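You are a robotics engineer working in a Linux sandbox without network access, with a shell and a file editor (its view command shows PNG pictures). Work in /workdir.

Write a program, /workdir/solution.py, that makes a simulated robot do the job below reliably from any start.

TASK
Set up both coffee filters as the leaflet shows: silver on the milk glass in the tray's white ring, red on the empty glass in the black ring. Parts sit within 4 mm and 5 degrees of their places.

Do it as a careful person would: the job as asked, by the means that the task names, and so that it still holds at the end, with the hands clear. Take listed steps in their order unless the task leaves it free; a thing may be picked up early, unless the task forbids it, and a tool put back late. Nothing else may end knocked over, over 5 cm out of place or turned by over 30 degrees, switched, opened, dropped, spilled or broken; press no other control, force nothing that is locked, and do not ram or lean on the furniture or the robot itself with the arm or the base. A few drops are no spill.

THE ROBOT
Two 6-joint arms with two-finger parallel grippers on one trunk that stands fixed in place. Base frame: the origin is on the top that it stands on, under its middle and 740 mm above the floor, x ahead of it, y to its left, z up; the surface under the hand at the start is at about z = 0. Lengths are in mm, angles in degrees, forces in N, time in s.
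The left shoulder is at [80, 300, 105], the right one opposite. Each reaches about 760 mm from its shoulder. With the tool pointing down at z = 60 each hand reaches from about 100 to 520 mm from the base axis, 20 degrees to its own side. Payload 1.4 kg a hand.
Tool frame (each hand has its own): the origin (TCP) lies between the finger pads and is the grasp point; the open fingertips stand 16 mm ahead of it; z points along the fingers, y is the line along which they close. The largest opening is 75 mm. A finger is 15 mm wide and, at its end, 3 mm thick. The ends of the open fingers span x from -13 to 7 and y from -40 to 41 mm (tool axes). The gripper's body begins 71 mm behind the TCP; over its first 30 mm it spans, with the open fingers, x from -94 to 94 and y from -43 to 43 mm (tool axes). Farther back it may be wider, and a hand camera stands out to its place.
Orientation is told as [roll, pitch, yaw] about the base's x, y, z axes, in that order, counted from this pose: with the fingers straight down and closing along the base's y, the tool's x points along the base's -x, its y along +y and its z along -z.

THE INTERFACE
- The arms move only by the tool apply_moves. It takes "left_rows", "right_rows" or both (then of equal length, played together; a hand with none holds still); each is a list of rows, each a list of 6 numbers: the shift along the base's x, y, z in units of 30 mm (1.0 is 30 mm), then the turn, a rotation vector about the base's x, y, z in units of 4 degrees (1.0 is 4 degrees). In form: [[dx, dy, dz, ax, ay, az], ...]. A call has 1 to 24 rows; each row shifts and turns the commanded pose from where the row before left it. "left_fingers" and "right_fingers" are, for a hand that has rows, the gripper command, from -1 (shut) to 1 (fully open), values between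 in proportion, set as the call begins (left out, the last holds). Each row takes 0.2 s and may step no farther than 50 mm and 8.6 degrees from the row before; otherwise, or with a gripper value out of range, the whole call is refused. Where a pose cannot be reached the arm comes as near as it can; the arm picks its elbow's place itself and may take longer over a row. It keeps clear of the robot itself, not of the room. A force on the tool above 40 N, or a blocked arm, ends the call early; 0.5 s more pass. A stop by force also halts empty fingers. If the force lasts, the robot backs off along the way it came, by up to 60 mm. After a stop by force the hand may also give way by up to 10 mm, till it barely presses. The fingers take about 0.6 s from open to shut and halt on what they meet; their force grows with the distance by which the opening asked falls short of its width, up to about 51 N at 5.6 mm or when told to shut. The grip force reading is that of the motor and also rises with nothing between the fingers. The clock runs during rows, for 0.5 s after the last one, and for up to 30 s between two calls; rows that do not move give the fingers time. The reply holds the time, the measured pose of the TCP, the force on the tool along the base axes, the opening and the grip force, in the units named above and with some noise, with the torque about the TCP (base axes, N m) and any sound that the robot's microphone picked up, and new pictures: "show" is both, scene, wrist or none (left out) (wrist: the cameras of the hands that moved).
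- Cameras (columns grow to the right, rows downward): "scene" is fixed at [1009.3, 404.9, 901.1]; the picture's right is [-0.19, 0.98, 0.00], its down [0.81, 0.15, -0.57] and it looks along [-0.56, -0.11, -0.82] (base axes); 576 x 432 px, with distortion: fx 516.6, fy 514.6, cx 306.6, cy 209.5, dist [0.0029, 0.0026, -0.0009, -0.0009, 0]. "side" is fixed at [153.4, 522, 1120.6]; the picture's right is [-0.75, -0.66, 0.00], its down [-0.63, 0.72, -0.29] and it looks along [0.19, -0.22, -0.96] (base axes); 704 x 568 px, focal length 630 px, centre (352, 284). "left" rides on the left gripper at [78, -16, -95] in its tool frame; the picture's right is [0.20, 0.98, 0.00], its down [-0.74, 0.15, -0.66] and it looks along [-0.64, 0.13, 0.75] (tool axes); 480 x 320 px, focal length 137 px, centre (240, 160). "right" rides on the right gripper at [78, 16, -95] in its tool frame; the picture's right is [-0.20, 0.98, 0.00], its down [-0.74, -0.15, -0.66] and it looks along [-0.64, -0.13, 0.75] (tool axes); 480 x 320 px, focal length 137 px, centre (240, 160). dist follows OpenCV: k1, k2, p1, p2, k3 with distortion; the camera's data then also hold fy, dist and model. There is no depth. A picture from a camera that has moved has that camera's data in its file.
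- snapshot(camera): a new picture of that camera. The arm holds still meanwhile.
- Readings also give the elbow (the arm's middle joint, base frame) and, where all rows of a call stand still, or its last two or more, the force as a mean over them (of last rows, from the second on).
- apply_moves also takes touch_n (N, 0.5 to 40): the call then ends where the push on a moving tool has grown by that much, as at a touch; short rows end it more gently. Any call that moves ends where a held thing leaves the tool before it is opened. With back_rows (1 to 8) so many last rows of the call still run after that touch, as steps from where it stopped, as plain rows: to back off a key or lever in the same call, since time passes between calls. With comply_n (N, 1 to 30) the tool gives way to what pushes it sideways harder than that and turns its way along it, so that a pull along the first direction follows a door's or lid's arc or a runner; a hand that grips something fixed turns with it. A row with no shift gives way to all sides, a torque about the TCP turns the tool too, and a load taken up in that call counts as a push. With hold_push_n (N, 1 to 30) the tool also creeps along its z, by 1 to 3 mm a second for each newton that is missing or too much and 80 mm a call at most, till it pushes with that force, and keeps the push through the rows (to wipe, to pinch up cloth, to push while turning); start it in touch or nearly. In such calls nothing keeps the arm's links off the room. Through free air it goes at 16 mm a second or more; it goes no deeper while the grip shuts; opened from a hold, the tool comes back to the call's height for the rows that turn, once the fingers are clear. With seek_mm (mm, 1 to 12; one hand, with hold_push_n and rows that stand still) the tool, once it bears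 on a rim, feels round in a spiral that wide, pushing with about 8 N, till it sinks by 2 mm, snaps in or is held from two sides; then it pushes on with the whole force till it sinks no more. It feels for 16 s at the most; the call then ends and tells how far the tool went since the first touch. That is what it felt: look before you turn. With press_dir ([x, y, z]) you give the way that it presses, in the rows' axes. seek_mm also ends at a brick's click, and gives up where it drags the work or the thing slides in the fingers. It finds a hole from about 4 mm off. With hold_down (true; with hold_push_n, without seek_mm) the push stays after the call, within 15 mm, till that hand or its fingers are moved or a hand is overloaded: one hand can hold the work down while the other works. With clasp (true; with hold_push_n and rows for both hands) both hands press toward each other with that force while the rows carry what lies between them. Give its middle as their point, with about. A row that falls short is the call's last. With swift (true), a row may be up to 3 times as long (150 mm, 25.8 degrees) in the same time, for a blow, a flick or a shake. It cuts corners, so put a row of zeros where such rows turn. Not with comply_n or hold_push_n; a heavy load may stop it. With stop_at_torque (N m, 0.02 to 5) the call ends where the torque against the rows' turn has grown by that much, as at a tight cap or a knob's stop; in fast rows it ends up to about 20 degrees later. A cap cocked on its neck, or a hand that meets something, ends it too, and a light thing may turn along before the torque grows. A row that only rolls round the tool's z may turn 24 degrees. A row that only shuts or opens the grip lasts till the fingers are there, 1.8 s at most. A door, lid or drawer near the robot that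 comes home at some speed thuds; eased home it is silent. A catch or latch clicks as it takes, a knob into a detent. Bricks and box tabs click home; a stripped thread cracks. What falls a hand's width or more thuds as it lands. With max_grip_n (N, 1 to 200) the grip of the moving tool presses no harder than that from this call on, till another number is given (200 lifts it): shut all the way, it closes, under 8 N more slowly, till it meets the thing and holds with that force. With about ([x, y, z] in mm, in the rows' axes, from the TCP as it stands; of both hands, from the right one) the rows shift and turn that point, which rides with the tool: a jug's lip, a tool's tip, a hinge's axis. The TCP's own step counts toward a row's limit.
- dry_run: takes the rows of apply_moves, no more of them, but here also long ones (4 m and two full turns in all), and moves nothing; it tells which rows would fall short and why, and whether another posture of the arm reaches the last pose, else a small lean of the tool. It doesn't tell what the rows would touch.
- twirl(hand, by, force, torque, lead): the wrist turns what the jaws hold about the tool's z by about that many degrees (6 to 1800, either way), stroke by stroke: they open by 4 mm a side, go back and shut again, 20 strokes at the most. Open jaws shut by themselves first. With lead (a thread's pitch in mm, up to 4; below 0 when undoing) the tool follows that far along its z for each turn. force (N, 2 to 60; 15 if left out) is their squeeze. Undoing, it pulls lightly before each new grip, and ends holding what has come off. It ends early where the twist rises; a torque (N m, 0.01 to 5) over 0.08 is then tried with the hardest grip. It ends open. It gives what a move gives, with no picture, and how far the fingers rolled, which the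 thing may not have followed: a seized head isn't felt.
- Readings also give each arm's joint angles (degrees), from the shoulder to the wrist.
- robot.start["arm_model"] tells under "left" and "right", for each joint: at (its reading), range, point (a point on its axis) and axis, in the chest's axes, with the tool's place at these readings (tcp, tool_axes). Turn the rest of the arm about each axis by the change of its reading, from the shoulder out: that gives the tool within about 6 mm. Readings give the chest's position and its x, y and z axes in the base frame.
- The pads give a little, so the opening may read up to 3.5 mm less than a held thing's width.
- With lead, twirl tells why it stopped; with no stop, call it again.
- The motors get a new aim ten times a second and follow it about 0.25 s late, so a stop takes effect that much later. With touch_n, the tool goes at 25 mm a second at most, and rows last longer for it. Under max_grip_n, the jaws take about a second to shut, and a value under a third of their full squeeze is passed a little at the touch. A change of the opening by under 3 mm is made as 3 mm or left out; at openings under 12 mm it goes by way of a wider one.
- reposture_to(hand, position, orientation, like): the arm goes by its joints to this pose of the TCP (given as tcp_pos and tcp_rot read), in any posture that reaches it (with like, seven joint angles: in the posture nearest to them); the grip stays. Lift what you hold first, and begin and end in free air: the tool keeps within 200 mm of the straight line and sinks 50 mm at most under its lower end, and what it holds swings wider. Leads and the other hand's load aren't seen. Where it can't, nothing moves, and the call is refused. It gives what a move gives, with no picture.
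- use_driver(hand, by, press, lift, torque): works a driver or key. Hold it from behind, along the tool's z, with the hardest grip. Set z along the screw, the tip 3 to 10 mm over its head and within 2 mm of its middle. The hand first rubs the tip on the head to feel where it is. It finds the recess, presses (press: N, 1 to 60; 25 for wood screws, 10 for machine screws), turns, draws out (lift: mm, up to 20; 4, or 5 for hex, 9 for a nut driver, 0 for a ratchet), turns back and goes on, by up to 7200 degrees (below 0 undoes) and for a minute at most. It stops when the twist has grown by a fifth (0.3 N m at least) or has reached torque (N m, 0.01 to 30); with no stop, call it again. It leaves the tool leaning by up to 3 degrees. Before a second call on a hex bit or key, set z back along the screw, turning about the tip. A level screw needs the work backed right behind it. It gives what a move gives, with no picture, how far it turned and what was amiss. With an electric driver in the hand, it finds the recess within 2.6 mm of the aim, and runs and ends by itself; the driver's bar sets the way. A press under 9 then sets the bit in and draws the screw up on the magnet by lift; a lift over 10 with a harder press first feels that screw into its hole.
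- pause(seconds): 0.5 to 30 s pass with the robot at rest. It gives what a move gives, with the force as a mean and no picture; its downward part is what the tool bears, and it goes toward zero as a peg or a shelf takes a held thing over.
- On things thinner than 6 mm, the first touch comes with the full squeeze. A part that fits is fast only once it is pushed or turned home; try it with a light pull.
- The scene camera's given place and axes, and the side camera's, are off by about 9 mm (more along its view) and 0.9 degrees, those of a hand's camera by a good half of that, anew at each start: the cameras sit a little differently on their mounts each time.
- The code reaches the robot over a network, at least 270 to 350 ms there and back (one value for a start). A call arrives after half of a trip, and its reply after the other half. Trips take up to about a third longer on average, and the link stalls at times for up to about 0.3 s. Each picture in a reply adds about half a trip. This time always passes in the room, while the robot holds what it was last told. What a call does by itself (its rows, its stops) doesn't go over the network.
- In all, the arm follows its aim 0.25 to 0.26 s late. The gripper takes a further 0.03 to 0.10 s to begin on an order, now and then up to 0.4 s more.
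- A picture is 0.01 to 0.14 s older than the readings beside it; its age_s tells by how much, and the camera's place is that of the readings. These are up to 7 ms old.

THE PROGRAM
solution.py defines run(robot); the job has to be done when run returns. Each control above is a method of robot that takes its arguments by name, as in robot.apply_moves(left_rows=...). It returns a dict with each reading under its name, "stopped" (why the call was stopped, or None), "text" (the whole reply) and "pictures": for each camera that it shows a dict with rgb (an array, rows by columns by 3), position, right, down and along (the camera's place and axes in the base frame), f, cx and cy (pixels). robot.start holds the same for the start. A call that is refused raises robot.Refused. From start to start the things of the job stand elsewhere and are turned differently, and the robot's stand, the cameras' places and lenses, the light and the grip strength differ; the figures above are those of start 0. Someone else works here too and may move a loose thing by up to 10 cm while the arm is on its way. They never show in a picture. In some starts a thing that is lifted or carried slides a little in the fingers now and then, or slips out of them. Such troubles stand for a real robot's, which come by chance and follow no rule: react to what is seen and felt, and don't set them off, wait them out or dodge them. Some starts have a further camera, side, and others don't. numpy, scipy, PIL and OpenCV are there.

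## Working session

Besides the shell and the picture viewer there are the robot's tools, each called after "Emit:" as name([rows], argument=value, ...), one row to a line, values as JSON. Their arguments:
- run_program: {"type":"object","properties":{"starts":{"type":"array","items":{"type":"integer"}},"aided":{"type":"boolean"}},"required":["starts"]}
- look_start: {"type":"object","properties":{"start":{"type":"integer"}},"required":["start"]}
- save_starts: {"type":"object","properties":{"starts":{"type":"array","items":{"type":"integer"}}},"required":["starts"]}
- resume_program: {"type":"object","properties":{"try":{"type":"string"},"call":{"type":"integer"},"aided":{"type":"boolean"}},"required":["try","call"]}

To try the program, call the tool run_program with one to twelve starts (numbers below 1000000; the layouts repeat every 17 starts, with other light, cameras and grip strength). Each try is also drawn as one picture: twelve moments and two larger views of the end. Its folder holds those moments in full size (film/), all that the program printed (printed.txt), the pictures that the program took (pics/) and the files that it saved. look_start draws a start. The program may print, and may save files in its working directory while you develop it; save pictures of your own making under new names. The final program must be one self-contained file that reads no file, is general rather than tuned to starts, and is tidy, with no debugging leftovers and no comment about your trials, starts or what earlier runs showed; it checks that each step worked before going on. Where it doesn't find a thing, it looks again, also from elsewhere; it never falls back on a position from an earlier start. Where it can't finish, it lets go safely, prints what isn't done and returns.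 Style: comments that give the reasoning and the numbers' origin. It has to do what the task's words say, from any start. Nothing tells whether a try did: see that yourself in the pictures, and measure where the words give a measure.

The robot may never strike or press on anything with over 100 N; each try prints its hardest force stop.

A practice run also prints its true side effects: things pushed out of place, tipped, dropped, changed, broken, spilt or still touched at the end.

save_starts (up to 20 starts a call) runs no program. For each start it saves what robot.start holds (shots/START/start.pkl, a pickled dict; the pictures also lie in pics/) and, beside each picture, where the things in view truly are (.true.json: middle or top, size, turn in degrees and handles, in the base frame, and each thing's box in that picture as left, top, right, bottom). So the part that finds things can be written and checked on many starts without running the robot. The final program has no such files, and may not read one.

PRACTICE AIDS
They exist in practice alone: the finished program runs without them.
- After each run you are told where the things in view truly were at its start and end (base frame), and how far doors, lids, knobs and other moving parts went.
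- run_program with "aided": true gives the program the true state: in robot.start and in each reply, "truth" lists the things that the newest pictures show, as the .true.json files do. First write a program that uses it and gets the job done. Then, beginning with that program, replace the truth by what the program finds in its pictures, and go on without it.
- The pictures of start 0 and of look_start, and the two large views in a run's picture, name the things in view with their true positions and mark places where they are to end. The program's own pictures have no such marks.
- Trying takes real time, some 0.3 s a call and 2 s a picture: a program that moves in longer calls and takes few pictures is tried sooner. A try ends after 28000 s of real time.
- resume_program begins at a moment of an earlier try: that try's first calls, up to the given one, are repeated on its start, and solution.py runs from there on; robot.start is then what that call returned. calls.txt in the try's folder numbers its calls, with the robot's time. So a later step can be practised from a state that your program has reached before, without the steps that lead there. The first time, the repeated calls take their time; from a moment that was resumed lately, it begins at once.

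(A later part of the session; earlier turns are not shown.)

```bash
cd /workdir; cat src/g_job.py
```

```text
# ---------------------------------------------------------------------------------------
# The job.
# ---------------------------------------------------------------------------------------
# Poses to look from: tilt, distance from the foot, height, outward azimuth, swing of the hand.
# The first ones are tucked in and turned inward, since the wall may be close by on the outside.
TUCKED_VIEWS = [(0, 190, 150, -20, 0), (0, 215, 150, -25, 50), (0, 215, 150, -45, -50), (0, 205, 150, -72, 0),
                (25, 235, 230, -70, 0), (25, 235, 230, -25, 0)]
WIDE_VIEWS = [(25, 290, 232, -55, 12), (30, 480, 200, -40, 0), (30, 480, 200, -10, 0), (30, 480, 200, 15, 0),
              (30, 480, 200, 42, 0), (25, 290, 232, 26, 12), (25, 290, 232, -6, -12), (0, 205, 150, 10, 0),
              (0, 230, 150, 35, -50), (0, 205, 150, 70, 0), (25, 290, 232, 58, 0)]
EMPTY = 3.0          # shut fingers that read less hold nothing: the thinnest stem is 6 mm thick


def view_pose(arm, tilt, radius, height, azimuth, swing):
    position = foot(arm.side) + turn(2, arm.side * azimuth) @ [radius, 0, height]
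    return inverse(arm.side, position, attitude(arm.side * (azimuth + swing), tilt))


def upright(arm):
    """The tool's axes, turned just enough to stand what it holds upright."""
    axes = arm.tool(arm.q)[1]
    return Rotation.align_vectors([UP], [axes @ arm.held.axis])[0].as_matrix() @ axes


def centred(view, point, leeway):
    """The point, moved level until it lies within the leeway of the plane midway between the pads."""
    closing = view.axes[:, 1]
    off = (point - view.tcp) @ closing
    return point - closing * [1, 1, 0] * (off - np.clip(off, -leeway, leeway))


class Job:
    def __init__(self, robot):
        self.hands, self.room = Hands(robot), Room()
        self.arms, self.marks, self.planner = self.hands.arms, self.room.marks, Planner(self.hands.arms, self.room)
        self.chance = np.random.default_rng(0)
        self.retired = []            # marks of places that things have left; they still calibrate
        self.attempt = None          # the arm that is down at a part or a seat, and its readings there
        self.done = set()            # parts that have been found to sit well
        self.unfound = set()         # things that a whole search has not turned up
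        self.resettings = Counter()  # how often each part has been found to sit badly
        for arm in self.arms:
            self.room.parking[arm] = view_pose(arm, *TUCKED_VIEWS[-1])

    # ----- getting about -----

    def clear_way(self, arm):
        for other in self.arms:
            if other is not arm and np.abs(other.q - self.room.parking[other]).max() > 3:
                self.park(other)

    def follow_route(self, arm, goal, look=False):
        for _ in range(3):           # each try draws other poses to pass through
            route = self.room.route(arm, goal, self.chance)
            if route is not None:
                break
        else:
            raise Setback(f'the {arm.name} arm has no clear way')
        log('   route', arm.name, len(route))  # DEV
        for q in route[:-1]:
            self.hands.glide(arm, q)
        return self.hands.glide(arm, goal, look)

    def travel(self, arm, goal, look=False):
        self.clear_way(arm)
        return self.follow_route(arm, goal, look)

    def park(self, arm):
        self.follow_route(arm, self.room.parking[arm])
        self.hands.play(arm, [arm.aim], SHUT)

    # ----- looking -----

    def set_mark(self, name, mark):
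        if name in self.marks:
            self.retired.append(self.marks.pop(name))
        if mark:
            self.marks[name] = mark
        else:
            self.done.discard(name)

    def renew(self, mark):
        """Sets earlier sightings aside, for a thing that may have been nudged."""
        self.set_mark(mark.name, Mark(mark.name, mark.place, mark.level, mark.seat, mark.sunk, mark.axis))

    def hidden(self, mark):
        """Whether a thing is too far under or inside another one to be measured."""
        return any(mark.name == (other.name if other.name.endswith('tamper') else other.seat)
                   for other in self.marks.values() if other.seat)

    def observe(self, *views):
        """Measures every thing that shows, and refits the map and the arms' errors."""
        for view in views:
            view.place(view.arm.held).develop(view.arm.table)
            for name, mark in list(self.marks.items()):
                fit = None if self.hidden(mark) else measure(view, mark)
                if fit:
                    mark.add(fit)
                elif not mark.seat and name in PARTS and norm(mark.place - view.eye) < 380:
                    self.follow(view, mark)
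        adjust(self.arms, [*self.marks.values(), *self.retired], (5, 2.5))
        for view in views:
            view.place(view.arm.held)
        return views[0]

    def follow(self, view, mark):
        """A part that does not show at its mark may have been moved, by 100 mm at most, and
        show plainly nearby."""
        others = [other for other in self.marks.values() if other is not mark]
        for place, score, share in view.guesses(mark.name, 1):
            plain, nearby = score > 0.68 and share > 0.75, 8 < norm(place - mark.place) < 140
            if plain and nearby and has_room(mark.name, place, others):
                log('MOVED', mark.name, mark.place, place, score, share)  # DEV
                self.set_mark(mark.name, Mark(mark.name, place, 0))
                self.marks[mark.name].add(view.fit(mark.name, place))

    def look_from(self, arm, poses):
        """Views from those of the poses that are safe to go to."""
        views = []
        for q in poses:
            if in_range(q) and self.room.clearance(arm, q, arm.width)[0] > 20:
                with suppress(Setback):              # the other poses will do
                    views.append(self.travel(arm, q, True).develop(arm.table))
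        return views

    def survey(self):
        """Finds the leaflet and the wall from tucked poses, then everything else."""
        views = []
        for arm in self.arms:
            self.hands.play(arm, [arm.aim], SHUT)
            self.hands.glide(arm, view_pose(arm, 0, 190, 150, -arm.q[0], 0))
            self.hands.glide(arm, view_pose(arm, *TUCKED_VIEWS[0]))
        for arm in self.arms:
            tucked = [self.hands.glide(arm, view_pose(arm, *pose), True) for pose in TUCKED_VIEWS]
            arm.table = np.median([view.table_tint() for view in tucked], axis=0)
            views += [view.develop(arm.table) for view in tucked]
        self.find_room(views)
        for arm in self.arms:
            # An idle arm waits above the height of a finished filter, as far out as the wall allows.
            for azimuth in range(-15, 61, 5):
                q = view_pose(arm, 40, 250, 290, azimuth, 0)
                if self.room.clearance(arm, q, SHUT)[0] < 30:
                    break
                self.room.parking[arm] = q
            self.hands.glide(arm, self.room.parking[arm])
        for arm in self.arms:
            views += self.look_from(arm, [view_pose(arm, *pose) for pose in WIDE_VIEWS])
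        if not self.find_room(views) or not self.take_stock(views, list(SHAPES)):
            raise Setback('the leaflet or the parts do not show')
        log('survey', len(views), self.room.leaflet, self.room.wall, {n: round(m.score, 2) for n, m in self.marks.items()})  # DEV
        self.planner.bare = {name: bare_spots(views, shape.radius + 25) for name, shape in PARTS.items()}

    def find_room(self, views):
        """Places the leaflet and the wall, and tells whether the leaflet showed plainly."""
        first_calibration(self.arms, views)
        leaflet, merit = find_leaflet([view.place() for view in views])
        log('LEAFLET', merit)  # DEV
        sheet = leaflet_points((-215, 215), (0, 300)) @ turn(2, leaflet[2]).T + leaflet * [1, 1, 0]
        for view in views:           # it hides a stretch of the table's edge
            view.cover(sheet)
        self.room.leaflet, self.room.wall = leaflet, find_wall(views, leaflet)
        for view in views:
            view.place()
        return merit > 0.6           # of 2: one for the paper and one for its edges

    def take_stock(self, views, names):
        """Gives new marks to those of the named things that the views show."""
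        found = identify(views, names, [mark for name, mark in self.marks.items() if name not in names])
        for name, mark in found.items():
            self.set_mark(name, mark)
        for tolerances in ((5, 2.5, 2.5), (2.5, 2.5)):
            for mark in found.values():
                mark.sightings = []
                for fit in filter(None, (measure(view, mark) for view in views)):
                    mark.add(fit)
            adjust(self.arms, [*self.marks.values(), *self.retired], tolerances)
            for view in views:
                view.place()
        return found

    def look_at(self, arm, points):
        """Views of these points from where the arm is and from three more sides."""
        self.clear_way(arm)
        view = self.hands.rest(arm, look=True).develop(arm.table)
        return [view] + self.look_from(arm, self.planner.vantages(arm, points, 3, view, self.chance))

    def look_round(self, arm, mark):
        return self.look_at(arm, mark.middle + circle(mark.shape.radius + 8, 0, np.arange(0, 360, 45)))

    def nearest_arm(self, place):
        return min(self.arms, key=lambda arm: norm(place - foot(arm.side)))

    def search(self, name):
        """Looks for a thing that has no mark: round its last place first, then all over the table."""
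        names = list(RINGS) if name in RINGS else [name]
        last = [mark.place * [1, 1, 0] for mark in self.retired if mark.name == name][-1:]
        for centre in last + list(self.chance.permutation(box_corners((200, 500), (-550, -200, 200, 550), [0]))):
            arm = self.nearest_arm(centre)
            gap, lowest = self.room.clearance(arm, arm.q, SHUT)
            if gap > 10 and lowest > 100:            # shut fingers hide less, and up here they pinch nothing
                self.hands.rest(arm, SHUT)
            views = self.look_at(arm, centre + box_corners(*[np.arange(-100, 101, 50)] * 2, [20]))
            self.observe(*views)
            found = self.take_stock(views, names)
            log('SEARCH', name, centre, len(views), {n: (m.place, m.score) for n, m in found.items()})  # DEV
            if name in found:
                return
            if name.endswith('glass'):               # the only part tall enough to topple if it slips out
                spots = centre + box_corners(*[np.arange(-210, 211, 3)] * 2, [0])
                pickle.dump((name, centre, views, self), open(f'views_{int(self.hands.time)}.pkl', 'wb')) if (pickle := __import__('pickle')) else 0  # DEV
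                self.set_mark(name, find_lying(views, name, spots[self.room.distance(spots) > 15]))
                if name in self.marks:
                    return
        self.unfound.add(name)
        if name in PARTS and name != self.next_part():
            return
        if name in PARTS and seat_of(name) in self.marks:
            self.set_mark(name, self.seated(name))   # it is nowhere else, so its seat is looked at next
        raise Setback(f'the {name} does not show anywhere on the table')

    def lose(self, mark):
        """A thing in a seat is then looked at from several sides; any other is searched for."""
        if mark.seat and mark.checked:
            self.renew(mark)
        else:
            self.set_mark(mark.name, None)
        raise Setback(f'the {mark.name} is not where it was')

    def remeasure(self, mark, views):
        """Measures a thing afresh in views from several sides, and returns its new mark."""
        self.renew(mark)
        self.observe(*views)
        mark = self.marks[mark.name]
        mark.checked = bool(mark.sightings)
        return mark

    def make_sure(self, mark):
        """Looks round a thing that is about to be taken or to take another, if its mark is in doubt."""
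        mark = self.remeasure(mark, self.look_round(self.nearest_arm(mark.place), mark))
        log('SURE', mark.name, mark.place, len(mark.sightings))  # DEV
        if not mark.checked:
            self.lose(mark)

    def locate(self, view, mark, reach=3.0):
        """Where a thing lies by this close view, in which the arm's errors cancel; None if not
        there.  The hand hides much of it, and bare table scores under 0.2."""
        fit = measure(view, mark, 0 if mark.seat else reach, share=0.35, least=0.3)
        SHOTS.append(('locate', view, mark.name, fit.place if fit else mark.place, fit.axis if fit else mark.axis, view.open.copy()))  # DEV
        if not fit:
            log('  locate', mark.name, mark.place, None)  # DEV
            return None
        # A thing on the table may have been nudged, which shows plainly across the line of sight.
        # One in a seat is known to about 0.6 mm, so a fit farther off has caught the wrong edges.
        off, sight = fit.middle - mark.middle, unit(mark.middle - view.eye)
        across = norm(np.cross(off, sight))
        spread = 0.6 if mark.seat else 0.7 + across / 2
        spreads = np.array([spread, spread, 0.4 + spread * (abs(sight[2]) < 0.3)])
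        stray = mark.seat and (across > 1.6 or norm(off) > 3)
        log('  locate', mark.name, mark.place, off, fit.quality, fit.share, '->', fused([] if stray else [fit], mark.middle, spreads) - mark.middle)  # DEV
        return fused([] if stray else [fit], mark.middle, spreads) - mark.shape.middle * mark.axis

    def track(self, view):
        """Follows the held part, which may slide down or swivel between the pads.  Returns by how
        many mm it has changed its pose."""
        arm, held = view.arm, view.arm.held
        part, height = kind_of(held.name), SHAPES[held.name].middle
        if arm.width < EMPTY:
            raise Setback(f'the {held.name} has slipped out')
        if not view.develop(arm.table).moved_since(held.view, held):
            return 0
        axis, bias, pads = view.axes @ held.axis, view.axes @ held.bias, view.tcp + view.axes @ held.pads
        middle, closing = view.tcp + view.axes @ held.place + height * axis, view.axes[:, 1]
        shifts = box_corners((-3, 0, 3), (-1, 0, 1), np.arange(-24, 9)) @ np.array([np.cross(closing, UP), closing, UP])
        leans = np.outer(np.arange(-9, 10, 3), closing)
        fit = view.place().best_pose(held.name, middle + bias, axis, 0, shifts, leans, pads)
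        SHOTS.append(('track', view, held.name, fit.place, fit.axis, view.open.copy()))  # DEV
        swivel, before = Rotation.align_vectors([fit.axis], [axis])[0], middle
        # Less than this is the noise of the fit, which is greater for the small parts.
        if fit.quality > 0.4 and swivel.magnitude() > np.radians(1.5 if part.width > 20 else 4):
< truncated lines 282-336 >
    def draw_in(self, pick):
        """A rolled hand holds a knob only aslant, and a hard squeeze could shoot it away.  So the
        part is pinched lightly and drawn in just over the table, to where it can be taken properly."""
        arm, name = pick.arm, pick.mark.name
        try:
            self.hands.play(arm, [arm.aim] * 8, 0, max_grip_n=7)     # a light grip takes 2 s to shut
            log('  pinched', arm.width)  # DEV
            if arm.width < EMPTY:
                raise Setback(f'the fingers missed the {name}')
            tcp, axes = arm.tool(arm.q)
            self.hands.glide(arm, arm.joints_for(tcp + pick.pull, axes), free=False)
        finally:
            log('  drawn', arm.width, arm.point(arm.q, pick.held.place) - pick.mark.place, pick.pull)  # DEV
            self.set_mark(name, Mark(name, arm.point(arm.q, pick.held.place) * [1, 1, 0], 0))
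            self.hands.rest(arm, kind_of(name).opening, max_grip_n=200)
        self.rise(arm, 40)

    def lift(self, pick, grip):
        """Grips the part at this point, measures how it lies in the hand, and lifts it."""
        arm, mark = pick.arm, pick.mark
        name, part, axis = mark.name, kind_of(mark.name), mark.axis
        view = self.hands.rest(arm, 0, True).develop(arm.table)
        log('  shut', arm.width)  # DEV
        if not part.width - 5 < arm.width < part.width + 4:          # the pads give by up to 3.5 mm
            self.hands.rest(arm, min(part.opening, arm.width + 24))
            self.renew(mark)
            raise Setback(f'the fingers missed the {name}')
        # The part has not been lifted yet, so its height is known, and the pads have centred it.
        # With these the picture tells how it lies in the hand.
        place = centred(view, grip, 0) - part.height * axis
        fit = view.fit(name, view.best_near(name, place, 0.5, 0, axis)[0], axis, 0)
        middle = fused([fit] * bool(fit.quality > 0.45), place + mark.shape.middle * axis, (1.0, 1.0, 0.3))
        middle = centred(view, middle, 0.4)
        SHOTS.append(('shut', view, name, fit.place, fit.axis, view.open.copy()))  # DEV
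        # bias is what the fit errs by in this view; a part whose pose is not sure goes to the table.
        arm.held = SimpleNamespace(name=name, place=(middle - mark.shape.middle * axis - view.tcp) @ view.axes,
                                   axis=axis @ view.axes, bias=(fit.middle - middle) @ view.axes, view=view,
                                   pads=pick.held.pads, home=mark, sure=not mark.lying)
        log('  held', arm.held.place - pick.held.place, 'bias', arm.held.bias, fit.quality, fit.share)  # DEV
        self.set_mark(name, None)
        self.rise(arm, 12 + (mark.sunk or 0))
        self.track(self.hands.glide(arm, pick.hover, True))

    def let_go(self, arm, hover):
        """Opens just enough, and rises straight out from round the part."""
        part = kind_of(arm.held.name)
        arm.held = None
        self.hands.rest(arm, min(part.opening, part.width + 12))
        self.rise(arm, 15)
        self.hands.glide(arm, arm.raised(hover, np.zeros(3), 15))

    def set_on_table(self, arm, server):
        """Sets the held part down for the server to take, and looks where it has come to stand."""
        held = arm.held
        put, spot = self.planner.stage(arm, upright(arm), server)
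        log('STAGE', held.name, spot, put.gap, put.at)  # DEV
        view, known = self.travel(arm, put.hover, True), dict(self.marks)
        change = self.track(view)
        self.observe(view)
        if change > 5 or self.marks != known:
            return                                   # something has changed: plan anew
        q = arm.joints_for(spot - put.axes @ held.place, put.axes)
        self.track(self.hands.glide(arm, arm.raised(q if in_range(q) else put.at, held.place, 12), True))
        lowest = min(skin(held), key=lambda point: arm.point(arm.q, point)[2])
        self.lower(arm, lowest, arm.point(arm.q, lowest) * [1, 1, 0] - 0.5 * UP, 5)
        view = self.hands.rest(arm, look=True)  # DEV
        SHOTS.append(('table', view, held.name, arm.point(arm.q, held.place), view.axes @ held.axis, view.open.copy()))  # DEV
        self.set_mark(held.name, Mark(held.name, arm.point(arm.q, held.place) * [1, 1, 0], 0))
        self.let_go(arm, put.hover)
        self.observe(*self.look_round(arm, self.marks[held.name]))

    def seated(self, name):
        """The mark of a part that is thought to sit in its seat.  From above, a tamper shows
        down to 20 mm over its disc."""
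        part, base = kind_of(name), self.marks[seat_of(name)]
        level = base.level + part.level
        return Mark(name, base.place * [1, 1, 0] + level * UP, level, base.name, min(part.depth, 20))

    def set_in_seat(self, arm, put, base, ring):
        """Measures the seat, lines the held part up 11 mm over the rim, and lowers it in."""
        held, part = arm.held, kind_of(arm.held.name)
        view = self.travel(arm, put.hover, True)
        if self.track(view) > 2:
            return                                   # it lies differently in the hand now: plan anew
        place = self.locate(self.observe(view), base, 8)
        if place is None:
            held.sure = False
            self.lose(base)
        # Aim a little toward the ring's axis, so that the errors do not add up along the stack.
        inward = (ring.place - base.place) * [1, 1, 0]
        seat = place + (part.level + part.short) * UP + unit(inward) * min(norm(inward), part.play)
        self.attempt, entry = (arm, put.at), seat + part.depth * UP
        q = arm.joints_for(seat - put.axes @ held.place, put.axes)
        q = arm.steered(q if in_range(q) else put.at, held.place, entry)
        self.hands.glide(arm, arm.raised(q, held.place, 11))
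        self.hands.line_up(arm, held.place, entry, 0.5)
        view = self.hands.rest(arm, look=True)
        SHOTS.append(('entry', view, base.name, place, UP, view.open.copy()))  # DEV
        if self.track(view) > 6:
            raise Setback(f'the {held.name} has shifted in the hand')
        # The shoulder swings the part on an arc, so the wrist lines it up anew every 7.5 mm.  A part
        # that stays more than half a plug's length (3.5 mm) too high has met the rim.
        for height in np.linspace(-0.5, part.depth - 4, int(part.depth / 7.5) + 1)[::-1]:
            short = self.lower(arm, held.place, seat + height * UP, 0.5)
            if short > 3.5 or arm.width < EMPTY:
                held.sure = False
                self.renew(base)
                view = self.hands.rest(arm, look=True)  # DEV
                SHOTS.append(('blocked', view, base.name, place, UP, view.open.copy()))  # DEV
                raise Setback(f'the {held.name} has not gone into the {base.name}')
        view = self.hands.rest(arm, look=True)  # DEV
        SHOTS.append(('down', view, base.name, place, UP, view.open.copy()))  # DEV
        self.set_mark(held.name, self.seated(held.name))
        self.let_go(arm, put.hover)

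    def inspect(self, mark, base, ring):
        """Checks in views from several sides that a part sits in its seat, within the 4 mm and 5
        degrees asked for.  A part that rests on a rim leans by 7 degrees or more."""
        views = self.look_round(self.nearest_arm(mark.place), mark)
        leans, fits = box_corners(*[np.arange(-12, 13, 4)] * 2, [0]), []
        for view in views:
            across = unit(np.cross(mark.middle - view.eye, UP))
            shifts = box_corners(np.arange(-8, 9), [0], np.arange(-8, 14)) @ np.array([across, across, UP])
            fit = view.best_pose(mark.name, mark.middle, UP, mark.sunk, shifts, leans, mark.middle)
            SHOTS.append(('inspect', view, mark.name, fit.place, fit.axis, view.open.copy()))  # DEV
            log('  inspect', fit.middle - mark.middle, np.degrees(fit.axis[:2]), fit.quality, fit.share, norm(fit.middle - view.eye))  # DEV
            if fit.share > 0.5 and norm(fit.middle - view.eye) < 260:
                fits.append(fit)
        # A part fits by 0.65 or more.  An empty seat mimics it under 0.45, or else some 7 mm too low.
        # A faint fit is taken for a part that sits badly only once the part is nowhere else.
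        plain = bool(fits) and np.median([fit.quality for fit in fits]) > 0.55
        fits = [fit for fit in fits if fit.quality > 0.45]
        place = fused(fits, mark.middle, (5, 5, 3)) - mark.shape.middle * UP
        level = self.seated(mark.name).level
        log('PLAIN', plain, place[2] - level)  # DEV
        if place[2] < level - 2.5 or not (plain or (fits and mark.name in self.unfound)):
            self.set_mark(mark.name, None)
            raise Setback(f'the {mark.name} does not show in the {base.name}')
        lean = np.degrees(norm(np.median([fit.axis[:2] for fit in fits], axis=0)))
        # Of the tamper only the knob shows, which tells its height roughly and no lean; but once
        # it is inside the chamber its flat disc can only come to lie flat.
        tamper, high = mark.name.endswith('tamper'), place[2] - level
        sits = plain and (high < 7 if tamper else high < 4 and lean < 4.5)
        log('PLACED', mark.name, 'base', (place - base.place)[:2], 'high', place[2] - mark.level, 'lean', lean, len(fits), sits)  # DEV
        if sits:
            mark.place[2] = mark.level = level
            mark.place = fused(fits, mark.middle, (5, 5, 0.5)) - mark.shape.middle * UP
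            self.remeasure(base if tamper else mark, views)
            mark = self.marks[mark.name]
        else:
            mark.place, mark.level, mark.sightings = place, place[2], []
        # The tamper and the lid are centred by the chamber, so they cannot be set any better.  The
        # others may be 2.5 mm off, which leaves 1.5 for the measuring; after a resetting a little more.
        off = norm((mark.place - ring.place)[:2]) * (kind_of(mark.name).width > 20)
        mark.amiss = not sits or off > 2.5 + 0.5 * self.resettings[mark.name]
        log('RING', (mark.place - ring.place)[:2], 'AMISS' if mark.amiss else '')  # DEV
        if mark.amiss:
            self.resettings[mark.name] += 1
        else:
            self.done.add(mark.name)

    # ----- the course of the job -----

    def next_part(self):
        return next((name for name in ORDER if name not in self.done), None)

    def work_on(self, name):
        """Does the one thing that the present state calls for to bring this part into its seat."""
        needed = name, seat_of(name), filter_of(name)['ring']
        mark, base, ring = map(self.marks.get, needed)
        seat = base.place + kind_of(name).level * UP if base else None
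        stack = ['tray'] + [key for key in filter_of(name).values() if key in self.marks and self.marks[key].seat]
        holder = next((arm for arm in self.arms if arm.held), None)
        # Things whose place is not known might be in the way, so each gets one search at once.
        missing = [key for key in SHAPES if key not in self.marks and (key in needed or key not in self.unfound)]
        if holder and not (base and ring and holder.held.sure):
            self.set_on_table(holder, None)
        elif holder:
            wanted = holder.held.name == name
            put = self.planner.seat(holder, upright(holder), holder.held, seat, stack) if wanted else None
            if put:
                self.set_in_seat(holder, put, base, ring)
            else:
                self.set_on_table(holder, self.nearest_arm(seat))
        elif missing:
            self.search(missing[0])
        elif mark.seat and not mark.amiss:
            self.inspect(mark, base, ring)
        elif not base.checked and not mark.seat:
            self.make_sure(base)
        else:
            pick = self.planner.pick(mark, seat, stack)
            log('MOUNT', pick.mark.name, self.hands.time, pick.arm.name, 'tilt', pick.tilt, pick.roll, 'gap', pick.gap, pick.cost, pick.at)  # DEV
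            if pick.mark.sightings or pick.mark.seat:
                self.take(pick)
            else:
                self.make_sure(pick.mark)

    def carry_out(self):
        """Works until all parts are in place.  It gives up when the same setback comes for the
        fifth time, or when a part, which as a rule takes 3 to 7 passes, has taken 40."""
        passes, setbacks = Counter(), Counter()
        while (name := self.next_part()) and passes[name] < 40 and 5 not in setbacks.values():
            HOOK(self, name) if not passes[name] else 0  # DEV
            passes[name] += 1
            self.attempt = None
            try:
                if not self.marks:
                    self.survey()
                self.work_on(name)
            except Setback as setback:
                print(f'Setback: {setback}.')
                log('SETBACK', name, self.hands.time, setback)  # DEV
                setbacks[name, str(setback)] += 1
                self.recover()

    def recover(self):
        """Notes where a part has slipped out, and draws the hand back out of what it was doing."""
        for arm in self.arms:
            if arm.held:
                with suppress(Setback):
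                    self.hands.rest(arm, 0)          # fingers that have lost their load need time to meet
            if arm.held and arm.width < EMPTY:
                name, place, arm.held = arm.held.name, arm.point(arm.q, arm.held.place), None
                log('SLIPPED', name, place)  # DEV
                self.retired.append(Mark(name, place, 0))
                # Right above its seat it has most likely dropped in; else it will be searched for.
                if seat_of(name) in self.marks and norm((place - self.marks[seat_of(name)].place)[:2]) < 12:
                    self.set_mark(name, self.seated(name))
        if self.attempt:
            self.planner.failures.append(self.attempt)
            with suppress(Setback):
                self.rise(self.attempt[0], 40)

    def stand_down(self):
        """Puts back whatever is still in a hand, and parks both arms."""
        self.attempt = None
        for arm in sorted(self.arms, key=lambda arm: not arm.held):
            for _ in range(6):
                try:
                    if not arm.held:
                        self.park(arm)
                        break
                    self.set_on_table(arm, None)
                except Setback as setback:
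                    print(f'Setback: {setback}.')
                    self.recover()


def run(robot):
    job = Job(robot)
    job = HOOK(job, 'start')  # DEV
    try:
        job.carry_out()
        if not job.next_part():
            # The first lid is looked at once more: if it is still in place, so is all that bears it.
            job.done.remove(FILTERS[0]['lid'])
            job.carry_out()
    finally:
        job.stand_down()
    undone = [name for name in ORDER if name not in job.done]
    print(f'Not in place: {", ".join(undone)}.' if undone else 'Both filters are set up.')
```

```bash
cd /workdir; sed -n 278,340p src/g_job.py; cat src/e_move.py; cat dev/check.py dev/sum.sh dev/insp.py
```

```text
        SHOTS.append(('track', view, held.name, fit.place, fit.axis, view.open.copy()))  # DEV
        swivel, before = Rotation.align_vectors([fit.axis], [axis])[0], middle
        # Less than this is the noise of the fit, which is greater for the small parts.
        if fit.quality > 0.4 and swivel.magnitude() > np.radians(1.5 if part.width > 20 else 4):
            axis, middle = fit.axis, pads + swivel.apply(middle - pads)
        slide = norm(np.cross(fit.middle - bias - middle, unit(middle - view.eye)))
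        if fit.quality > 0.4 and slide > 0.4:
            middle = fused([fit], middle + bias, np.array([0.25, 0.25, 2]) * slide) - bias
        change = norm(middle - before) + 25 * norm(axis - view.axes @ held.axis)
        log('  track', held.name, 'w', arm.width, (fit.middle - bias - before) @ view.lens.T, 'lean', swivel.as_rotvec(degrees=True) @ view.axes, fit.quality, fit.share, '->', middle - before if change > 0.01 else 0)  # DEV
        held.place, held.axis = (middle - height * axis - view.tcp) @ view.axes, axis @ view.axes
        held.view = view.place(held)
        return change

    # ----- taking and setting down -----

    def lower(self, arm, point, target, within):
        """The last few millimetres, by the shoulder alone: its error is only in height.  Returns
        how far above the target the point has stayed."""
        short = 0
        for _ in range(2):
            urge = 0.15 * np.sign(short) * np.eye(6)[1]      # the shoulder does not stir for very small steps
            self.hands.glide(arm, self.hands.line_up(arm, point, target, within) + urge, free=False)
            short = (arm.point(arm.q, point) - target)[2]
            if -3.5 < short < 1.5:                           # a little low is harmless, as the arm is soft
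                break
        log('  lowered', arm.point(arm.q, point) - target)  # DEV
        return short

    def rise(self, arm, height):
        self.hands.glide(arm, arm.raised(arm.q, np.zeros(3), height), free=False)

    def take(self, pick):
        """Looks from above, comes down to 7 mm over the grip, looks again, and closes on the part."""
        arm, mark, pads = pick.arm, pick.mark, pick.held.pads
        part, rolled = kind_of(mark.name), pick.pull is not None
        self.travel(arm, pick.hover)
        known = dict(self.marks)
        view = self.observe(self.hands.rest(arm, part.opening, True))
        if self.marks != known:
            return                                   # something has been moved: plan anew
        place = self.locate(view, mark, 8)
        if place is None:
            self.lose(mark)
        self.attempt = arm, pick.at
        q = arm.joints_for(place - pick.axes @ pick.held.place, pick.axes)
        self.hands.glide(arm, arm.raised(q if in_range(q) else pick.at, pads, 7))
        # The lower finger of a rolled hand would land on the part if it stayed wide open.
        place = self.locate(self.observe(self.hands.rest(arm, part.width + 12 if rolled else None, True)), mark)
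        if place is None or self.marks.get(mark.name) is not mark:
            raise Setback(f'the {mark.name} does not show between the fingers')
        grip = place + pick.held.height * mark.axis
        self.lower(arm, pads, grip, 1.0)
        self.hands.line_up(arm, pads, grip, 1.0, shoulder=False)
        log('  trimmed', arm.point(arm.q, pads) - grip)  # DEV
        if rolled:
            self.draw_in(pick)
        else:
            self.lift(pick, grip)

    def draw_in(self, pick):
        """A rolled hand holds a knob only aslant, and a hard squeeze could shoot it away.  So the
        part is pinched lightly and drawn in just over the table, to where it can be taken properly."""


# ---------------------------------------------------------------------------------------
# Moving.  The joints stick and stop short of their aim, so each aim leads by the friction.
# ---------------------------------------------------------------------------------------
class Setback(Exception):
    """A step did not go as planned; the job takes stock and tries it again."""


class Hands:
    def __init__(self, robot):
        self.robot, self.arms = robot, [Arm(name) for name in SIDE]
        self.read(robot.start)
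        for arm in self.arms:
            arm.aim, arm.command = arm.q, forward(arm.side, arm.q)[:2]

    def read(self, reply):
        for arm in self.arms:
            roll, pitch, yaw = reply[f'{arm.name}_tcp_rot']
            q = refined(arm.side, np.delete(reply[f'{arm.name}_joint angles'], 2),       # one angle is a dummy
                        reply[f'{arm.name}_tcp_pos'], turn(2, yaw) @ turn(1, pitch) @ turn(0, roll) @ DOWN)
            if arm.q is not None:
                # A motor takes up its gear's play within the first 0.3 degrees after it turns back.
                arm.slack = np.clip(arm.slack - (q - arm.q) / 0.15, -1, 1)
            arm.q, arm.width = q, reply[f'{arm.name}_width']
        self.time = reply['time_s']  # DEV

    def play(self, arm, aims, opening=None, look=False, **options):
        """Sends joint aims as rows; returns the hand camera's view if asked for."""
        rows, (position, axes) = [], arm.command
        for to_position, to_axes in zip(*forward(arm.side, aims)[:2]):
            shift, spin = to_position - position, Rotation.from_matrix(to_axes @ axes.T).as_rotvec(degrees=True)
            count = int(max(norm(shift) / 49, norm(spin) / 8.5)) + 1     # a row may go 50 mm and 8.6 degrees
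            # The robot keeps 0.1 mm and 0.01 degrees of a row; rounding here keeps the sum exact.
            shift, spin = np.round(shift / count, 1), np.round(spin / count, 2)
            position = position + count * shift
            axes = Rotation.from_rotvec(count * spin, degrees=True).as_matrix() @ axes
            rows += [[*shift / 30, *spin / 4]] * count
        order = {f'{arm.name}_rows': np.array(rows).tolist()}
        if opening is not None:
            order[f'{arm.name}_fingers'] = float(np.clip(opening / 37.5 - 1, -1, 1))
        try:
            reply = self.robot.apply_moves(**order, **options, show='wrist' if look else 'none')
        except self.robot.Refused as refusal:
            raise Setback(f'a move was refused: {refusal}') from refusal
        before = arm.q  # DEV
        self.read(reply)
        arm.aim, arm.command = aims[-1], (position, axes)
        MOVES.append((self.time, arm.name, arm.held and arm.held.name, before, np.array(aims), arm.q, reply[f'{arm.name}_contact_force']))  # DEV
        if reply['stopped'] or 'out of reach' in reply['text']:
            log('STOP', reply['text'][:300].split('time_s')[0], [l for l in reply['text'].split('\n') if 'reach' in l], arm.q, aims[-1])  # DEV
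            # The robot's aim now lies somewhere near the hand.  Sending the hand to where it already
            # is moves nothing, but makes that aim known again.
            arm.aim, arm.command = arm.q, forward(arm.side, arm.q)[:2]
            position, turns, joints = (reply[f'{arm.name}_{key}'] for key in ('tcp_pos', 'tcp_rot', 'joint angles'))
            with suppress(self.robot.Refused):
                self.robot.reposture_to(hand=arm.name, position=position, orientation=turns, like=joints)
            raise Setback(reply['stopped'] or 'the arm could not reach its aim')
        return View(arm, reply['pictures'][arm.name]) if look else None

    def rest(self, arm, opening=None, look=False, **options):
        """Stands still, for a picture or for the second or so in which the fingers move."""
        return self.play(arm, [arm.aim] * (1 if opening is None else 4), opening, look, **options)

    def glide(self, arm, goal, look=False, free=True):
        """Goes to these readings, easing in and out.  What each joint then misses teaches its
        friction, unless the move may end in touch with something."""
        start, pose = arm.q, forward(arm.side, np.linspace(arm.q, goal, 9))
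        turned = Rotation.from_matrix(pose[1][1:] @ np.swapaxes(pose[1][:-1], 1, 2)).magnitude()
        # At most 32 mm and 6.5 degrees a row in the fastest part, well within what a row may do.
        rows = int(4 * np.pi * max(norm(np.diff(pose[0], axis=0)).max() / 32, np.degrees(turned).max() / 6.5)) + 3
        if rows > 19:                # with the rows that settle it, the move must fit into a call's 24
            self.glide(arm, (start + goal) / 2, free=free)
            return self.glide(arm, goal, look, free)
        way = np.sign(goal - start) * (np.abs(goal - start) > 0.05)
        eased = (1 - np.cos(np.pi * np.minimum(np.arange(1, rows + 3) / rows, 1))) / 2
        path = start + np.outer(eased, goal - start)
        friction, bias = arm.lag(path)
        # The last aim lies in the middle of the dead band, where the joints do not creep on.
        view = self.play(arm, [*(path + bias + way * friction), goal + bias[-1]], look=look)
        log('   glide', arm.name, rows, 'miss', arm.q - goal, 'mm', forward(arm.side, arm.q)[0] - pose[0][-1])  # DEV
        if free:
            moved = np.abs(goal - start) > 1
            arm.moves = arm.moves + moved
            # The usual values weigh as much as 10 moves; no move counts for less than one in 25.
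            lesson = np.clip(goal - arm.q, -0.6, 0.6) * moved * np.maximum(1 / (arm.moves + 10), 0.04)
            arm.bias, arm.friction = arm.bias + lesson, arm.friction + lesson * way
        return view

    def line_up(self, arm, point, target, within, shoulder=True):
        """Swings the wrist until the shoulder alone will bring the point to the target, and
        returns the readings for that.  An aim that is held for just one row moves a wrist joint
        by about 0.45 of what it has beyond the friction, and so in steps of 0.1 degrees."""
        wrist, urge = np.array([0, 0, 0, 1, 1, 0]), np.zeros(6)
        for _ in range(8):
            goal = arm.steered(arm.q, point, target, shoulder)
            change, before = (goal - arm.q) * wrist, arm.q
            if norm(arm.point(goal - change, point) - arm.point(goal, point)) < within:
                break
            change = change * (np.abs(change) > 0.05)
            if np.abs(change).max() > 0.7:           # more than the friction: a plain move does it
                self.glide(arm, arm.q + change, free=False)
                continue
            friction, bias = arm.lag(before)
            pulse = np.sign(change) * (1.1 * friction + 0.2 + urge) + change / 0.5
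            self.play(arm, before + bias + [pulse, change, change])
            urge = (urge + 0.2) * ((arm.q - before) * change < 0.4 * change ** 2)     # it stuck: urge it on
            log('   pulse', change[3:5], 'did', arm.q - before)  # DEV
        goal = arm.steered(arm.q, point, target, shoulder)
        return goal - (goal - arm.q) * wrist
"""python3 dev/check.py < text of run_program's reply lines : offsets from the ring axes"""
import sys,re,numpy as np
Z=dict(glass=50,saucer=93,chamber=119,tamper=128,lid=154)
for l in sys.stdin:
    if 'coffee tray' not in l:continue
    T={n.strip():(np.array(p.split(','),float),float(a)) for n,p,a in re.findall(r'([a-z ]+) middle \[(.*?)\], turned (\S+)',l)}
    c,a=T.pop('coffee tray');u=np.array([np.cos(np.radians(a)),np.sin(np.radians(a))]);T.pop('leaflet',0)
    o={n:(np.linalg.norm(p[:2]-c[:2]-u*(-62 if n[:4] in('milk','silv') else 62)),p[2]-Z[n.split()[-1]]) for n,(p,_) in T.items()}
    print(len(o),'max off %.1f'%max(v[0] for v in o.values()),'max dz',max(abs(v[1]) for v in o.values()))
#!/bin/bash
# dev/sum.sh RUNNO : notable lines of all starts of a run
for d in /workdir/runs/$1_start*; do echo "== $(basename $d)"; /workdir/dev/o.sh $(basename $d) | grep -E "^(SETBACK|STOP|MOVED|SEARCH|SLIPPED|STAGE|look_from|cpu|Traceback)|AMISS|track" | cut -c1-${2:-110}; done
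"""python3 dev/insp.py RUNGLOB : margins of the inspections"""
import sys,glob,numpy as np
from collections import defaultdict
R=defaultdict(list)
for f in [f for a in sys.argv[1:] for f in glob.glob(f'/workdir/runs/{a}*/out.txt')]:
    q=[]
    for l in open(f):
        if l.startswith('  inspect'):
            a=list(map(float,l.split(']')[-1].split()))
            if a[1]>.5 and a[2]<260:q.append(a[0])
        if l.startswith('PLAIN'):m,q,h=np.median(q),[],float(l.split()[2])
        if l.startswith('PLACED'):k=l.split()[2];lean=float(l.split('lean')[1].split()[0])
        if l.startswith('RING'):R[k].append((m,h,lean,np.hypot(*map(float,l.split('[')[1].split(']')[0].split()))))
for k,v in R.items():v=np.array(v);print(k,len(v),'q',np.sort(v[:,0])[:3].round(2),'high',v[:,1].min(),v[:,1].max(),'lean',v[:,2].max(),'off %.1f'%v[:,3].max())
```

```bash
cd /workdir; cat src/a_kin.py; sed -n 1,90p src/b_see.py
```

```text
"""Sets up two Vietnamese coffee filters on their glasses, in the leaflet's order.

The arms are soft and their readings are degrees off, while the seats leave only 1 to 4 mm of
play.  So all is measured with the hand cameras: the parts' outlines are fitted to the pictures,
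and each such sighting refines both the map and a model of the arm's errors.  Just before a grip
or an entry, the hand and its aim are measured in one close picture, in which what remains of
these errors cancels.  Each part is inspected in its seat before the next one is taken.

Lengths are in mm and angles in degrees.  q is an arm's joint readings, from the shoulder out.
"""
from collections import Counter
from contextlib import suppress
from dataclasses import dataclass
from functools import lru_cache
from types import SimpleNamespace

import cv2
import numpy as np
from scipy.sparse.csgraph import dijkstra
from scipy.spatial.transform import Rotation

# ---------------------------------------------------------------------------------------
# The arms.  Link lengths and joint ranges are those of arm_model.
# ---------------------------------------------------------------------------------------
SIDE = {'left': 1, 'right': -1}
# The ranges keep 3 degrees in reserve, and the elbow bent, since a straight arm cannot be steered.
LIMITS = np.array([[-145, 170], [-85, 115], [30, 172], [-85, 85], [5, 175], [-114, 114]])
UPPER_ARM, FOREARM = 264.0, np.array([245.0, 0, 60])
WRIST, HAND = np.array([0, 0, -74.0]), np.array([-44, 0, -166.3])
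DOWN = np.diag([-1.0, 1, -1])           # the tool's axes with the fingers straight down
UP = np.array([0.0, 0, 1])


def turn(axis, angle):
    """Rotation matrices about x, y or z (0, 1, 2) for any array of angles."""
    angle = np.radians(angle)
    i, j = (axis + 1) % 3, (axis + 2) % 3
    m = np.zeros(np.shape(angle) + (3, 3))
    m[..., axis, axis] = 1
    m[..., i, i] = m[..., j, j] = np.cos(angle)
    m[..., j, i] = np.sin(angle)
    m[..., i, j] = -np.sin(angle)
    return m


def twist(small):
    """Rotation matrices for small turns about x, y and z."""
    return turn(0, small[..., 0]) @ turn(1, small[..., 1]) @ turn(2, small[..., 2])


def apply(matrix, vector):
    return (matrix @ np.asarray(vector, float)[..., None])[..., 0]


def norm(vector):
    return np.linalg.norm(vector, axis=-1)


def unit(vector):
    return vector / np.maximum(norm(vector), 1e-9)[..., None]


def bearing(vector):
    return np.degrees(np.arctan2(vector[..., 1], vector[..., 0]))


def attitude(heading, tilt, roll=0.0):
    """Tool axes with the fingers raised by tilt from straight down, toward heading."""
    return turn(2, heading) @ turn(1, -np.asarray(tilt)) @ turn(2, roll) @ DOWN


def foot(side):
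    return np.array([60.0, 300.0 * side, 0.0])


def forward(side, q):
    """TCP, tool axes, and a point on and the direction of each joint's axis."""
    q = np.moveaxis(np.asarray(q, float), -1, 0)
    swing = turn(2, -side * q[0])
    shoulder = foot(side) + swing @ [20, 0, 105]
    elbow = shoulder + swing @ turn(1, q[1]) @ [0, 0, UPPER_ARM]
    wrist = elbow + swing @ turn(1, q[1] + q[2] - 90) @ FOREARM
    pitch = swing @ turn(1, q[1] + q[2] + q[3] - 180)
    knuckle = wrist + pitch @ WRIST
    hand = pitch @ turn(0, side * (q[4] - 90)) @ turn(2, side * q[5])
    across = swing[..., 1]
    points = np.stack([0 * elbow + foot(side), shoulder, elbow, wrist, knuckle, knuckle], -2)
    axes = np.stack([-side * swing[..., 2], across, across, across,
                     side * pitch[..., 0], side * hand[..., 2]], -2)
    return knuckle + hand @ HAND, hand @ DOWN, points, axes


def inverse(side, position, axes):
    """Joint angles (elbow up) for a tool pose; NaN where the arm is too short."""
    hand = axes @ DOWN
    knuckle = position - hand @ HAND - foot(side)
    swing = bearing(knuckle)
    m = turn(2, -swing) @ hand
    pitch = np.arctan2(m[..., 0, 2], m[..., 2, 2])
    out = norm(knuckle[..., :2]) - 20 - WRIST[2] * np.sin(pitch)
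    up = knuckle[..., 2] - 105 - WRIST[2] * np.cos(pitch)
    fore = norm(FOREARM)
    cosine = (out ** 2 + up ** 2 - UPPER_ARM ** 2 - fore ** 2) / (2 * UPPER_ARM * fore)
    bend = np.arccos(np.where(np.abs(cosine) < 1, cosine, np.nan))
    lift = np.arctan2(out, up) - np.arctan2(fore * np.sin(bend), UPPER_ARM + fore * cosine)
    elbow = bend + np.arctan2(FOREARM[2], FOREARM[0])
    return np.degrees(np.stack([
        -side * np.radians(swing), lift, elbow, pitch + np.pi - lift - elbow,
        np.pi / 2 - side * np.arcsin(np.clip(m[..., 1, 2], -1, 1)),
        side * np.arctan2(m[..., 1, 0], m[..., 1, 1])], -1))


def refined(side, q, position, axes):
    """Joint readings are rounded to 0.1 degrees; the reading of the tool's pose adds what was lost."""
    tcp, tool, points, directions = forward(side, q)
    slopes = np.c_[np.radians(np.cross(directions, tcp - points)), directions]
    misses = np.r_[position - tcp, Rotation.from_matrix(axes @ tool.T).as_rotvec(degrees=True)]
    return q + np.linalg.solve(slopes @ slopes.T + np.eye(6), slopes @ misses)


def in_range(q):
    return np.all((q > LIMITS[:, 0]) & (q < LIMITS[:, 1]), axis=-1)


def gravity_load(side, q, payload=0.0):
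    """Torque of the links' weights about each joint (N m), from rough link masses (kg)."""
    _, tool, points, axes = forward(side, q)
    p = np.moveaxis(points, -2, 0)
    links = [((p[1] + p[2]) / 2, 1.47), ((p[2] + p[3]) / 2, 0.98), (0.3 * p[3] + 0.7 * p[4], 0.47),
             (p[4] + 20 * tool[..., 2], 0.4), (p[4] + 75 * tool[..., 2], 0.5), (p[4] + 166 * tool[..., 2], payload)]
    load = np.zeros(np.shape(q))
    for last, (centre, mass) in enumerate(links, 1):
        torque = np.cross(centre[..., None, :] - points, [0, 0, -9.81e-3 * mass])
        load[..., :last + 1] += (torque * axes).sum(-1)[..., :last + 1]
    return load


# The readings come from the motors, so the true pose differs from them.  The difference is
# described by the numbers below, which are fitted to the pictures while the job is done.
# Each row: what it is, its usual value and its spread, both measured on this kind of arm.
OFFSET, SHIFT, LEAN = slice(0, 6), slice(6, 9), slice(9, 12)
CAMERA_SHIFT, CAMERA_TURN, SAG, PLAY = slice(12, 15), slice(15, 18), slice(18, 24), slice(24, 30)
USUAL, SPREAD = np.hstack([
    [[0] * 6, [0.5, 0.6, 0.6, 3, 2.5, 2.5]],                            # zero of each joint
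    [[0] * 3, [15] * 3],                                                # place of the foot
    [[0, -0.9, 0], [0.4, 0.4, 0.3]],                                    # lean of the foot
    [[0] * 3, [4] * 3],                                                 # camera on its mount
    [[0] * 3, [0.4] * 3],
    [[0, 0.05, 0.04, 0.4, 0.3, 0], [0.001, 0.03, 0.03, 0.2, 0.2, 0.001]],   # degrees per N m
    [[0.15, 0.03, 0.02, 0.02, 0.06, 0.07], [0.07, 0.03, 0.03, 0.04, 0.05, 0.05]]])  # gear play


class Arm:
    """What is known of one arm: its errors, and where it was last sent and last read."""

    def __init__(self, name):
        self.name, self.side = name, SIDE[name]
        self.errors = USUAL.copy()
        self.mount = np.array([78, -16 * self.side, -95.3])      # the camera as given, in tool axes
        along = unit(np.array([-0.6428, 0.1335 * self.side, 0.7544]))
        right = unit(np.cross(along, UP))
        self.lens = np.array([right, np.cross(along, right), along])
        self.q = self.width = None                               # the last readings
        self.aim = self.command = None                           # the last order, as joints and as a pose
        self.held = self.table = None                            # its load; the table's colour in its camera
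        self.slack = np.zeros(6)                                 # the side each gear's play lies on
        # Friction and bias of the unloaded joints, as is usual for them; each move refines both.
        self.friction, self.bias = np.array([0.53, 0.37, 0.45, 0.67, 0.69, 0.69]), np.zeros(6)
        self.moves = np.zeros(6)

    def lag(self, q):
        """A joint comes to rest short of its aim: by so much either way, about this middle.
        Its friction grows with its load, and it gives way to weight that the robot does not know of.
        The factors are degrees per N m, measured for each joint; only a glass (0.2 kg) weighs enough."""
        own = gravity_load(self.side, q)
        load = gravity_load(self.side, q, 0.2 if self.held and self.held.name.endswith('glass') else 0)
        return (self.friction + np.abs(load) * [0, 0.11, 0.11, 0.43, 0.33, 0],
                self.bias - own * [0, 0.02, 0.03, 0.09, 0.55, 0] - (load - own) * [0, 0.48, 0.34, 2, 1, 0])

    def true_joints(self, q, slack=0.0, errors=None):
        e = self.errors if errors is None else errors
        return q + e[..., OFFSET] + e[..., SAG] * gravity_load(self.side, q) + e[..., PLAY] * slack

    def stand(self, points, errors=None):
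        """Moves points from where the foot is said to stand to where it does."""
        e = self.errors if errors is None else errors
        return foot(self.side) + e[..., SHIFT] + apply(twist(e[..., LEAN]), points - foot(self.side))

    def tool(self, q, slack=0.0, errors=None):
        """True TCP and tool axes at readings q."""
        e = self.errors if errors is None else errors
        position, axes = forward(self.side, self.true_joints(q, slack, e))[:2]
        return self.stand(position, e), twist(e[..., LEAN]) @ axes

    def camera(self, q, slack=0.0, errors=None):
        """True place of the camera, and its right, down and along as rows."""
        e = self.errors if errors is None else errors
        position, axes = self.tool(q, slack, e)
        lens = self.lens @ np.swapaxes(axes @ twist(e[..., CAMERA_TURN]), -1, -2)
        return position + apply(axes, self.mount + e[..., CAMERA_SHIFT]), lens

    def joints_for(self, position, axes):
        """The readings at which the tool truly has this pose."""
        back = twist(self.errors[LEAN]).T
        position = foot(self.side) + apply(back, position - foot(self.side) - self.errors[SHIFT])
        true = inverse(self.side, position, back @ axes)
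        q = true - self.errors[OFFSET]
        return q + true - self.true_joints(q)

    def point(self, q, point):
        """Where a point given in tool axes truly is."""
        position, axes = self.tool(q, self.slack)
        return position + apply(axes, point)

    def raised(self, q, point, height):
        """The readings with the point that much higher by the shoulder alone."""
        lever = norm((self.point(q, point) - foot(self.side))[..., :2]) - 20
        return q - np.degrees(height / lever)[..., None] * np.eye(6)[1]

    def steered(self, q, point, target, shoulder=True):
        """The readings that bring the point to the target by the two wrist joints, which swing it,
        and the shoulder, which lowers it; what these cannot do is left undone."""
        joints = np.eye(6)[[1, 3, 4]] * [[shoulder], [1], [1]]
        for _ in range(3):           # Newton steps, damped so that a joint left out stays still
            here = self.point(q, point)
            slopes = (self.point(q + 0.01 * joints, point) - here) / 0.01
            q = q + np.linalg.solve(slopes @ slopes.T + 0.3 * np.eye(3), slopes @ (target - here)) @ joints
        return q


# ---------------------------------------------------------------------------------------
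# The parts.  All are bodies of revolution; points are (radius, height above the underside),
# measured in close pictures.
# ---------------------------------------------------------------------------------------
# Which half of a circle shows.  An end of a glass shows whole from its own side, else by its near half.
NEAR, FAR, ALL, END = 1, -1, 0, None


class Shape:
    """section: the solid's cross-section; circles: the edges that show, with the half that
    does; walls: mantles that give a straight outline; spots: where which colour lies, as
    (colour, radius, height, angle to either side of the camera's direction).  A clear part
    hides none of its own edges."""

    def __init__(self, section, circles, walls, spots, clear=False):
        self.section, self.circles, self.walls, self.spots = np.array(section, float), circles, walls, spots
        self.radius, self.height = self.section.max(0)
        self.middle = np.mean([z for _, z, _ in circles])
        solid = np.zeros((400, 240), np.uint8)                       # cells of 0.25 mm
        if not clear:                                                # drawn in sixteenths, from a cell's middle
            cv2.fillPoly(solid, [np.int32(self.section * 64) - 8], 1, shift=4)
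        self.solid = cv2.erode(solid, np.ones((3, 3), np.uint8))

    def hides(self, points, eye):
        """Whether the part lies between these points and the eye (in its own frame)."""
        steps = points[:, None] + unit(eye - points)[:, None] * np.arange(1.0, 100)[:, None]
        r, z = norm(steps[..., :2]) * 4, steps[..., 2] * 4
        return self.solid[np.int32(np.clip(z, 0, 399)), np.int32(np.clip(r, 0, 239))].any(1)

    def outline(self, eye, count, sunk=None):
        """Points and tangents of the edges that show from the eye, with the part sunk so far
        into another."""
        facing, away = np.arctan2(eye[1], eye[0]), norm(eye[:2])
        points, tangents = [], []
        for r, z, half in self.circles:
            n = count if r > 15 else count // 3          # a knob's circle is a third as long
            a = (np.arange(n) + 0.5) * 2 * np.pi / n
            if half is END:
                half = ALL if (eye[2] - z) * (z - self.middle) > 0 else NEAR
            elif half == FAR and eye[2] < z:             # from below, a top edge shows by its near half
                half = NEAR
            a = facing + a[half * (np.cos(a) * away - r) >= 0]
            points.append(np.c_[r * np.cos(a), r * np.sin(a), z + 0 * a])
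            tangents.append(np.c_[-np.sin(a), np.cos(a), 0 * a])
        for r0, z0, r1, z1 in self.walls:
            slope = (r1 - r0) / (z1 - z0)
            graze = (r0 + slope * (eye[2] - z0)) / away
            n = max(2, int((z1 - z0) * count / 200))
            z = z0 + (np.arange(n) + 0.5) * (z1 - z0) / n
            for a in facing + np.arccos(graze) * np.array([1, -1]) if abs(graze) < 1 else ():
                out = np.array([np.cos(a), np.sin(a), 0])
                points.append(np.outer(r0 + slope * (z - z0), out) + np.outer(z, UP))
                tangents.append(np.tile(slope * out + UP, (n, 1)))
        points, tangents = np.vstack(points), np.vstack(tangents)
        shown = ~self.hides(points, eye) & (points[:, 2] >= (sunk or 0))
        if sunk is None and norm(eye) > 240:             # from afar, a knob shows by its top alone
            shown &= (norm(points[:, :2]) > 15) | (points[:, 2] == self.height)
        return points[shown], tangents[shown]


def circle(radius, height, angles):
    angles = np.radians(angles)
    return np.c_[radius * np.cos(angles), radius * np.sin(angles), height + 0 * angles]


def glass(filling):
    milk = [(23.2, 28, ALL)] if filling == 'milk' else []
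    return Shape([(0, 0), (24.1, 0), (29, 82), (0, 82)],
                 [(29, 82, END), (26.2, 82, END), (28.4, 73, NEAR), (28.7, 77, NEAR), (24.1, 0, END)] + milk,
                 [(24.1, 0, 29, 82)], [(filling, 10, 28, 150), ('band', 28.5, 75, 50), ('table', 35, 0, 90)], True)


def ring(colour):
    return Shape([(28.6, 0), (32, 0), (32, 10), (28.6, 10)],
                 [(32, 0, ALL), (32, 10, ALL), (28.6, 10, ALL), (28.6, 0, ALL)], [],
                 [(colour, 30.3, 9, 160), ('wood', 43, 0, 110), ('wood', 0, 2, 0)])


def filter_parts(colour, paint, wall):
    saucer = Shape([(0, 0), (24, 0), (24, 7), (42, 7), (42, 9), (29.4, 9), (29.4, 18), (27.8, 18), (27.8, 8), (0, 8)],
                   [(42, 7, NEAR), (42, 9, FAR), (29.4, 9, ALL), (29.4, 18, ALL), (27.8, 18, ALL), (27.8, 8, ALL)],
                   [(29.4, 9, 29.4, 18)], [(paint, 36, 9, 120), (paint, 10, 14, 150), ('table', 52, 0, 110)])
    chamber = Shape([(0, 0), (24.6, 0), (25, 52), (23.8, 52), (23.8, 16.4), (0, 16.4)],
                    [(24.6, 0, ALL), (25.9, 52, FAR), (23.8, 52, ALL), (23.8, 16.4, ALL)],
                    [(24.7, 0, 25, 52)], [(wall, 25, 24, 50), ('dark', 10, 52, 150), ('table', 35, 0, 90)])
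    tamper = Shape([(0, 0), (22.7, 0), (22.7, 2), (2.9, 2), (2.9, 25), (5.9, 25), (5.9, 38), (0, 38)],
                   [(22.7, 0, NEAR), (22.7, 2, FAR), (5.9, 37, NEAR), (5.4, 38, FAR)],
                   [(2.9, 2, 2.9, 25), (5.9, 25, 5.9, 38)],
```

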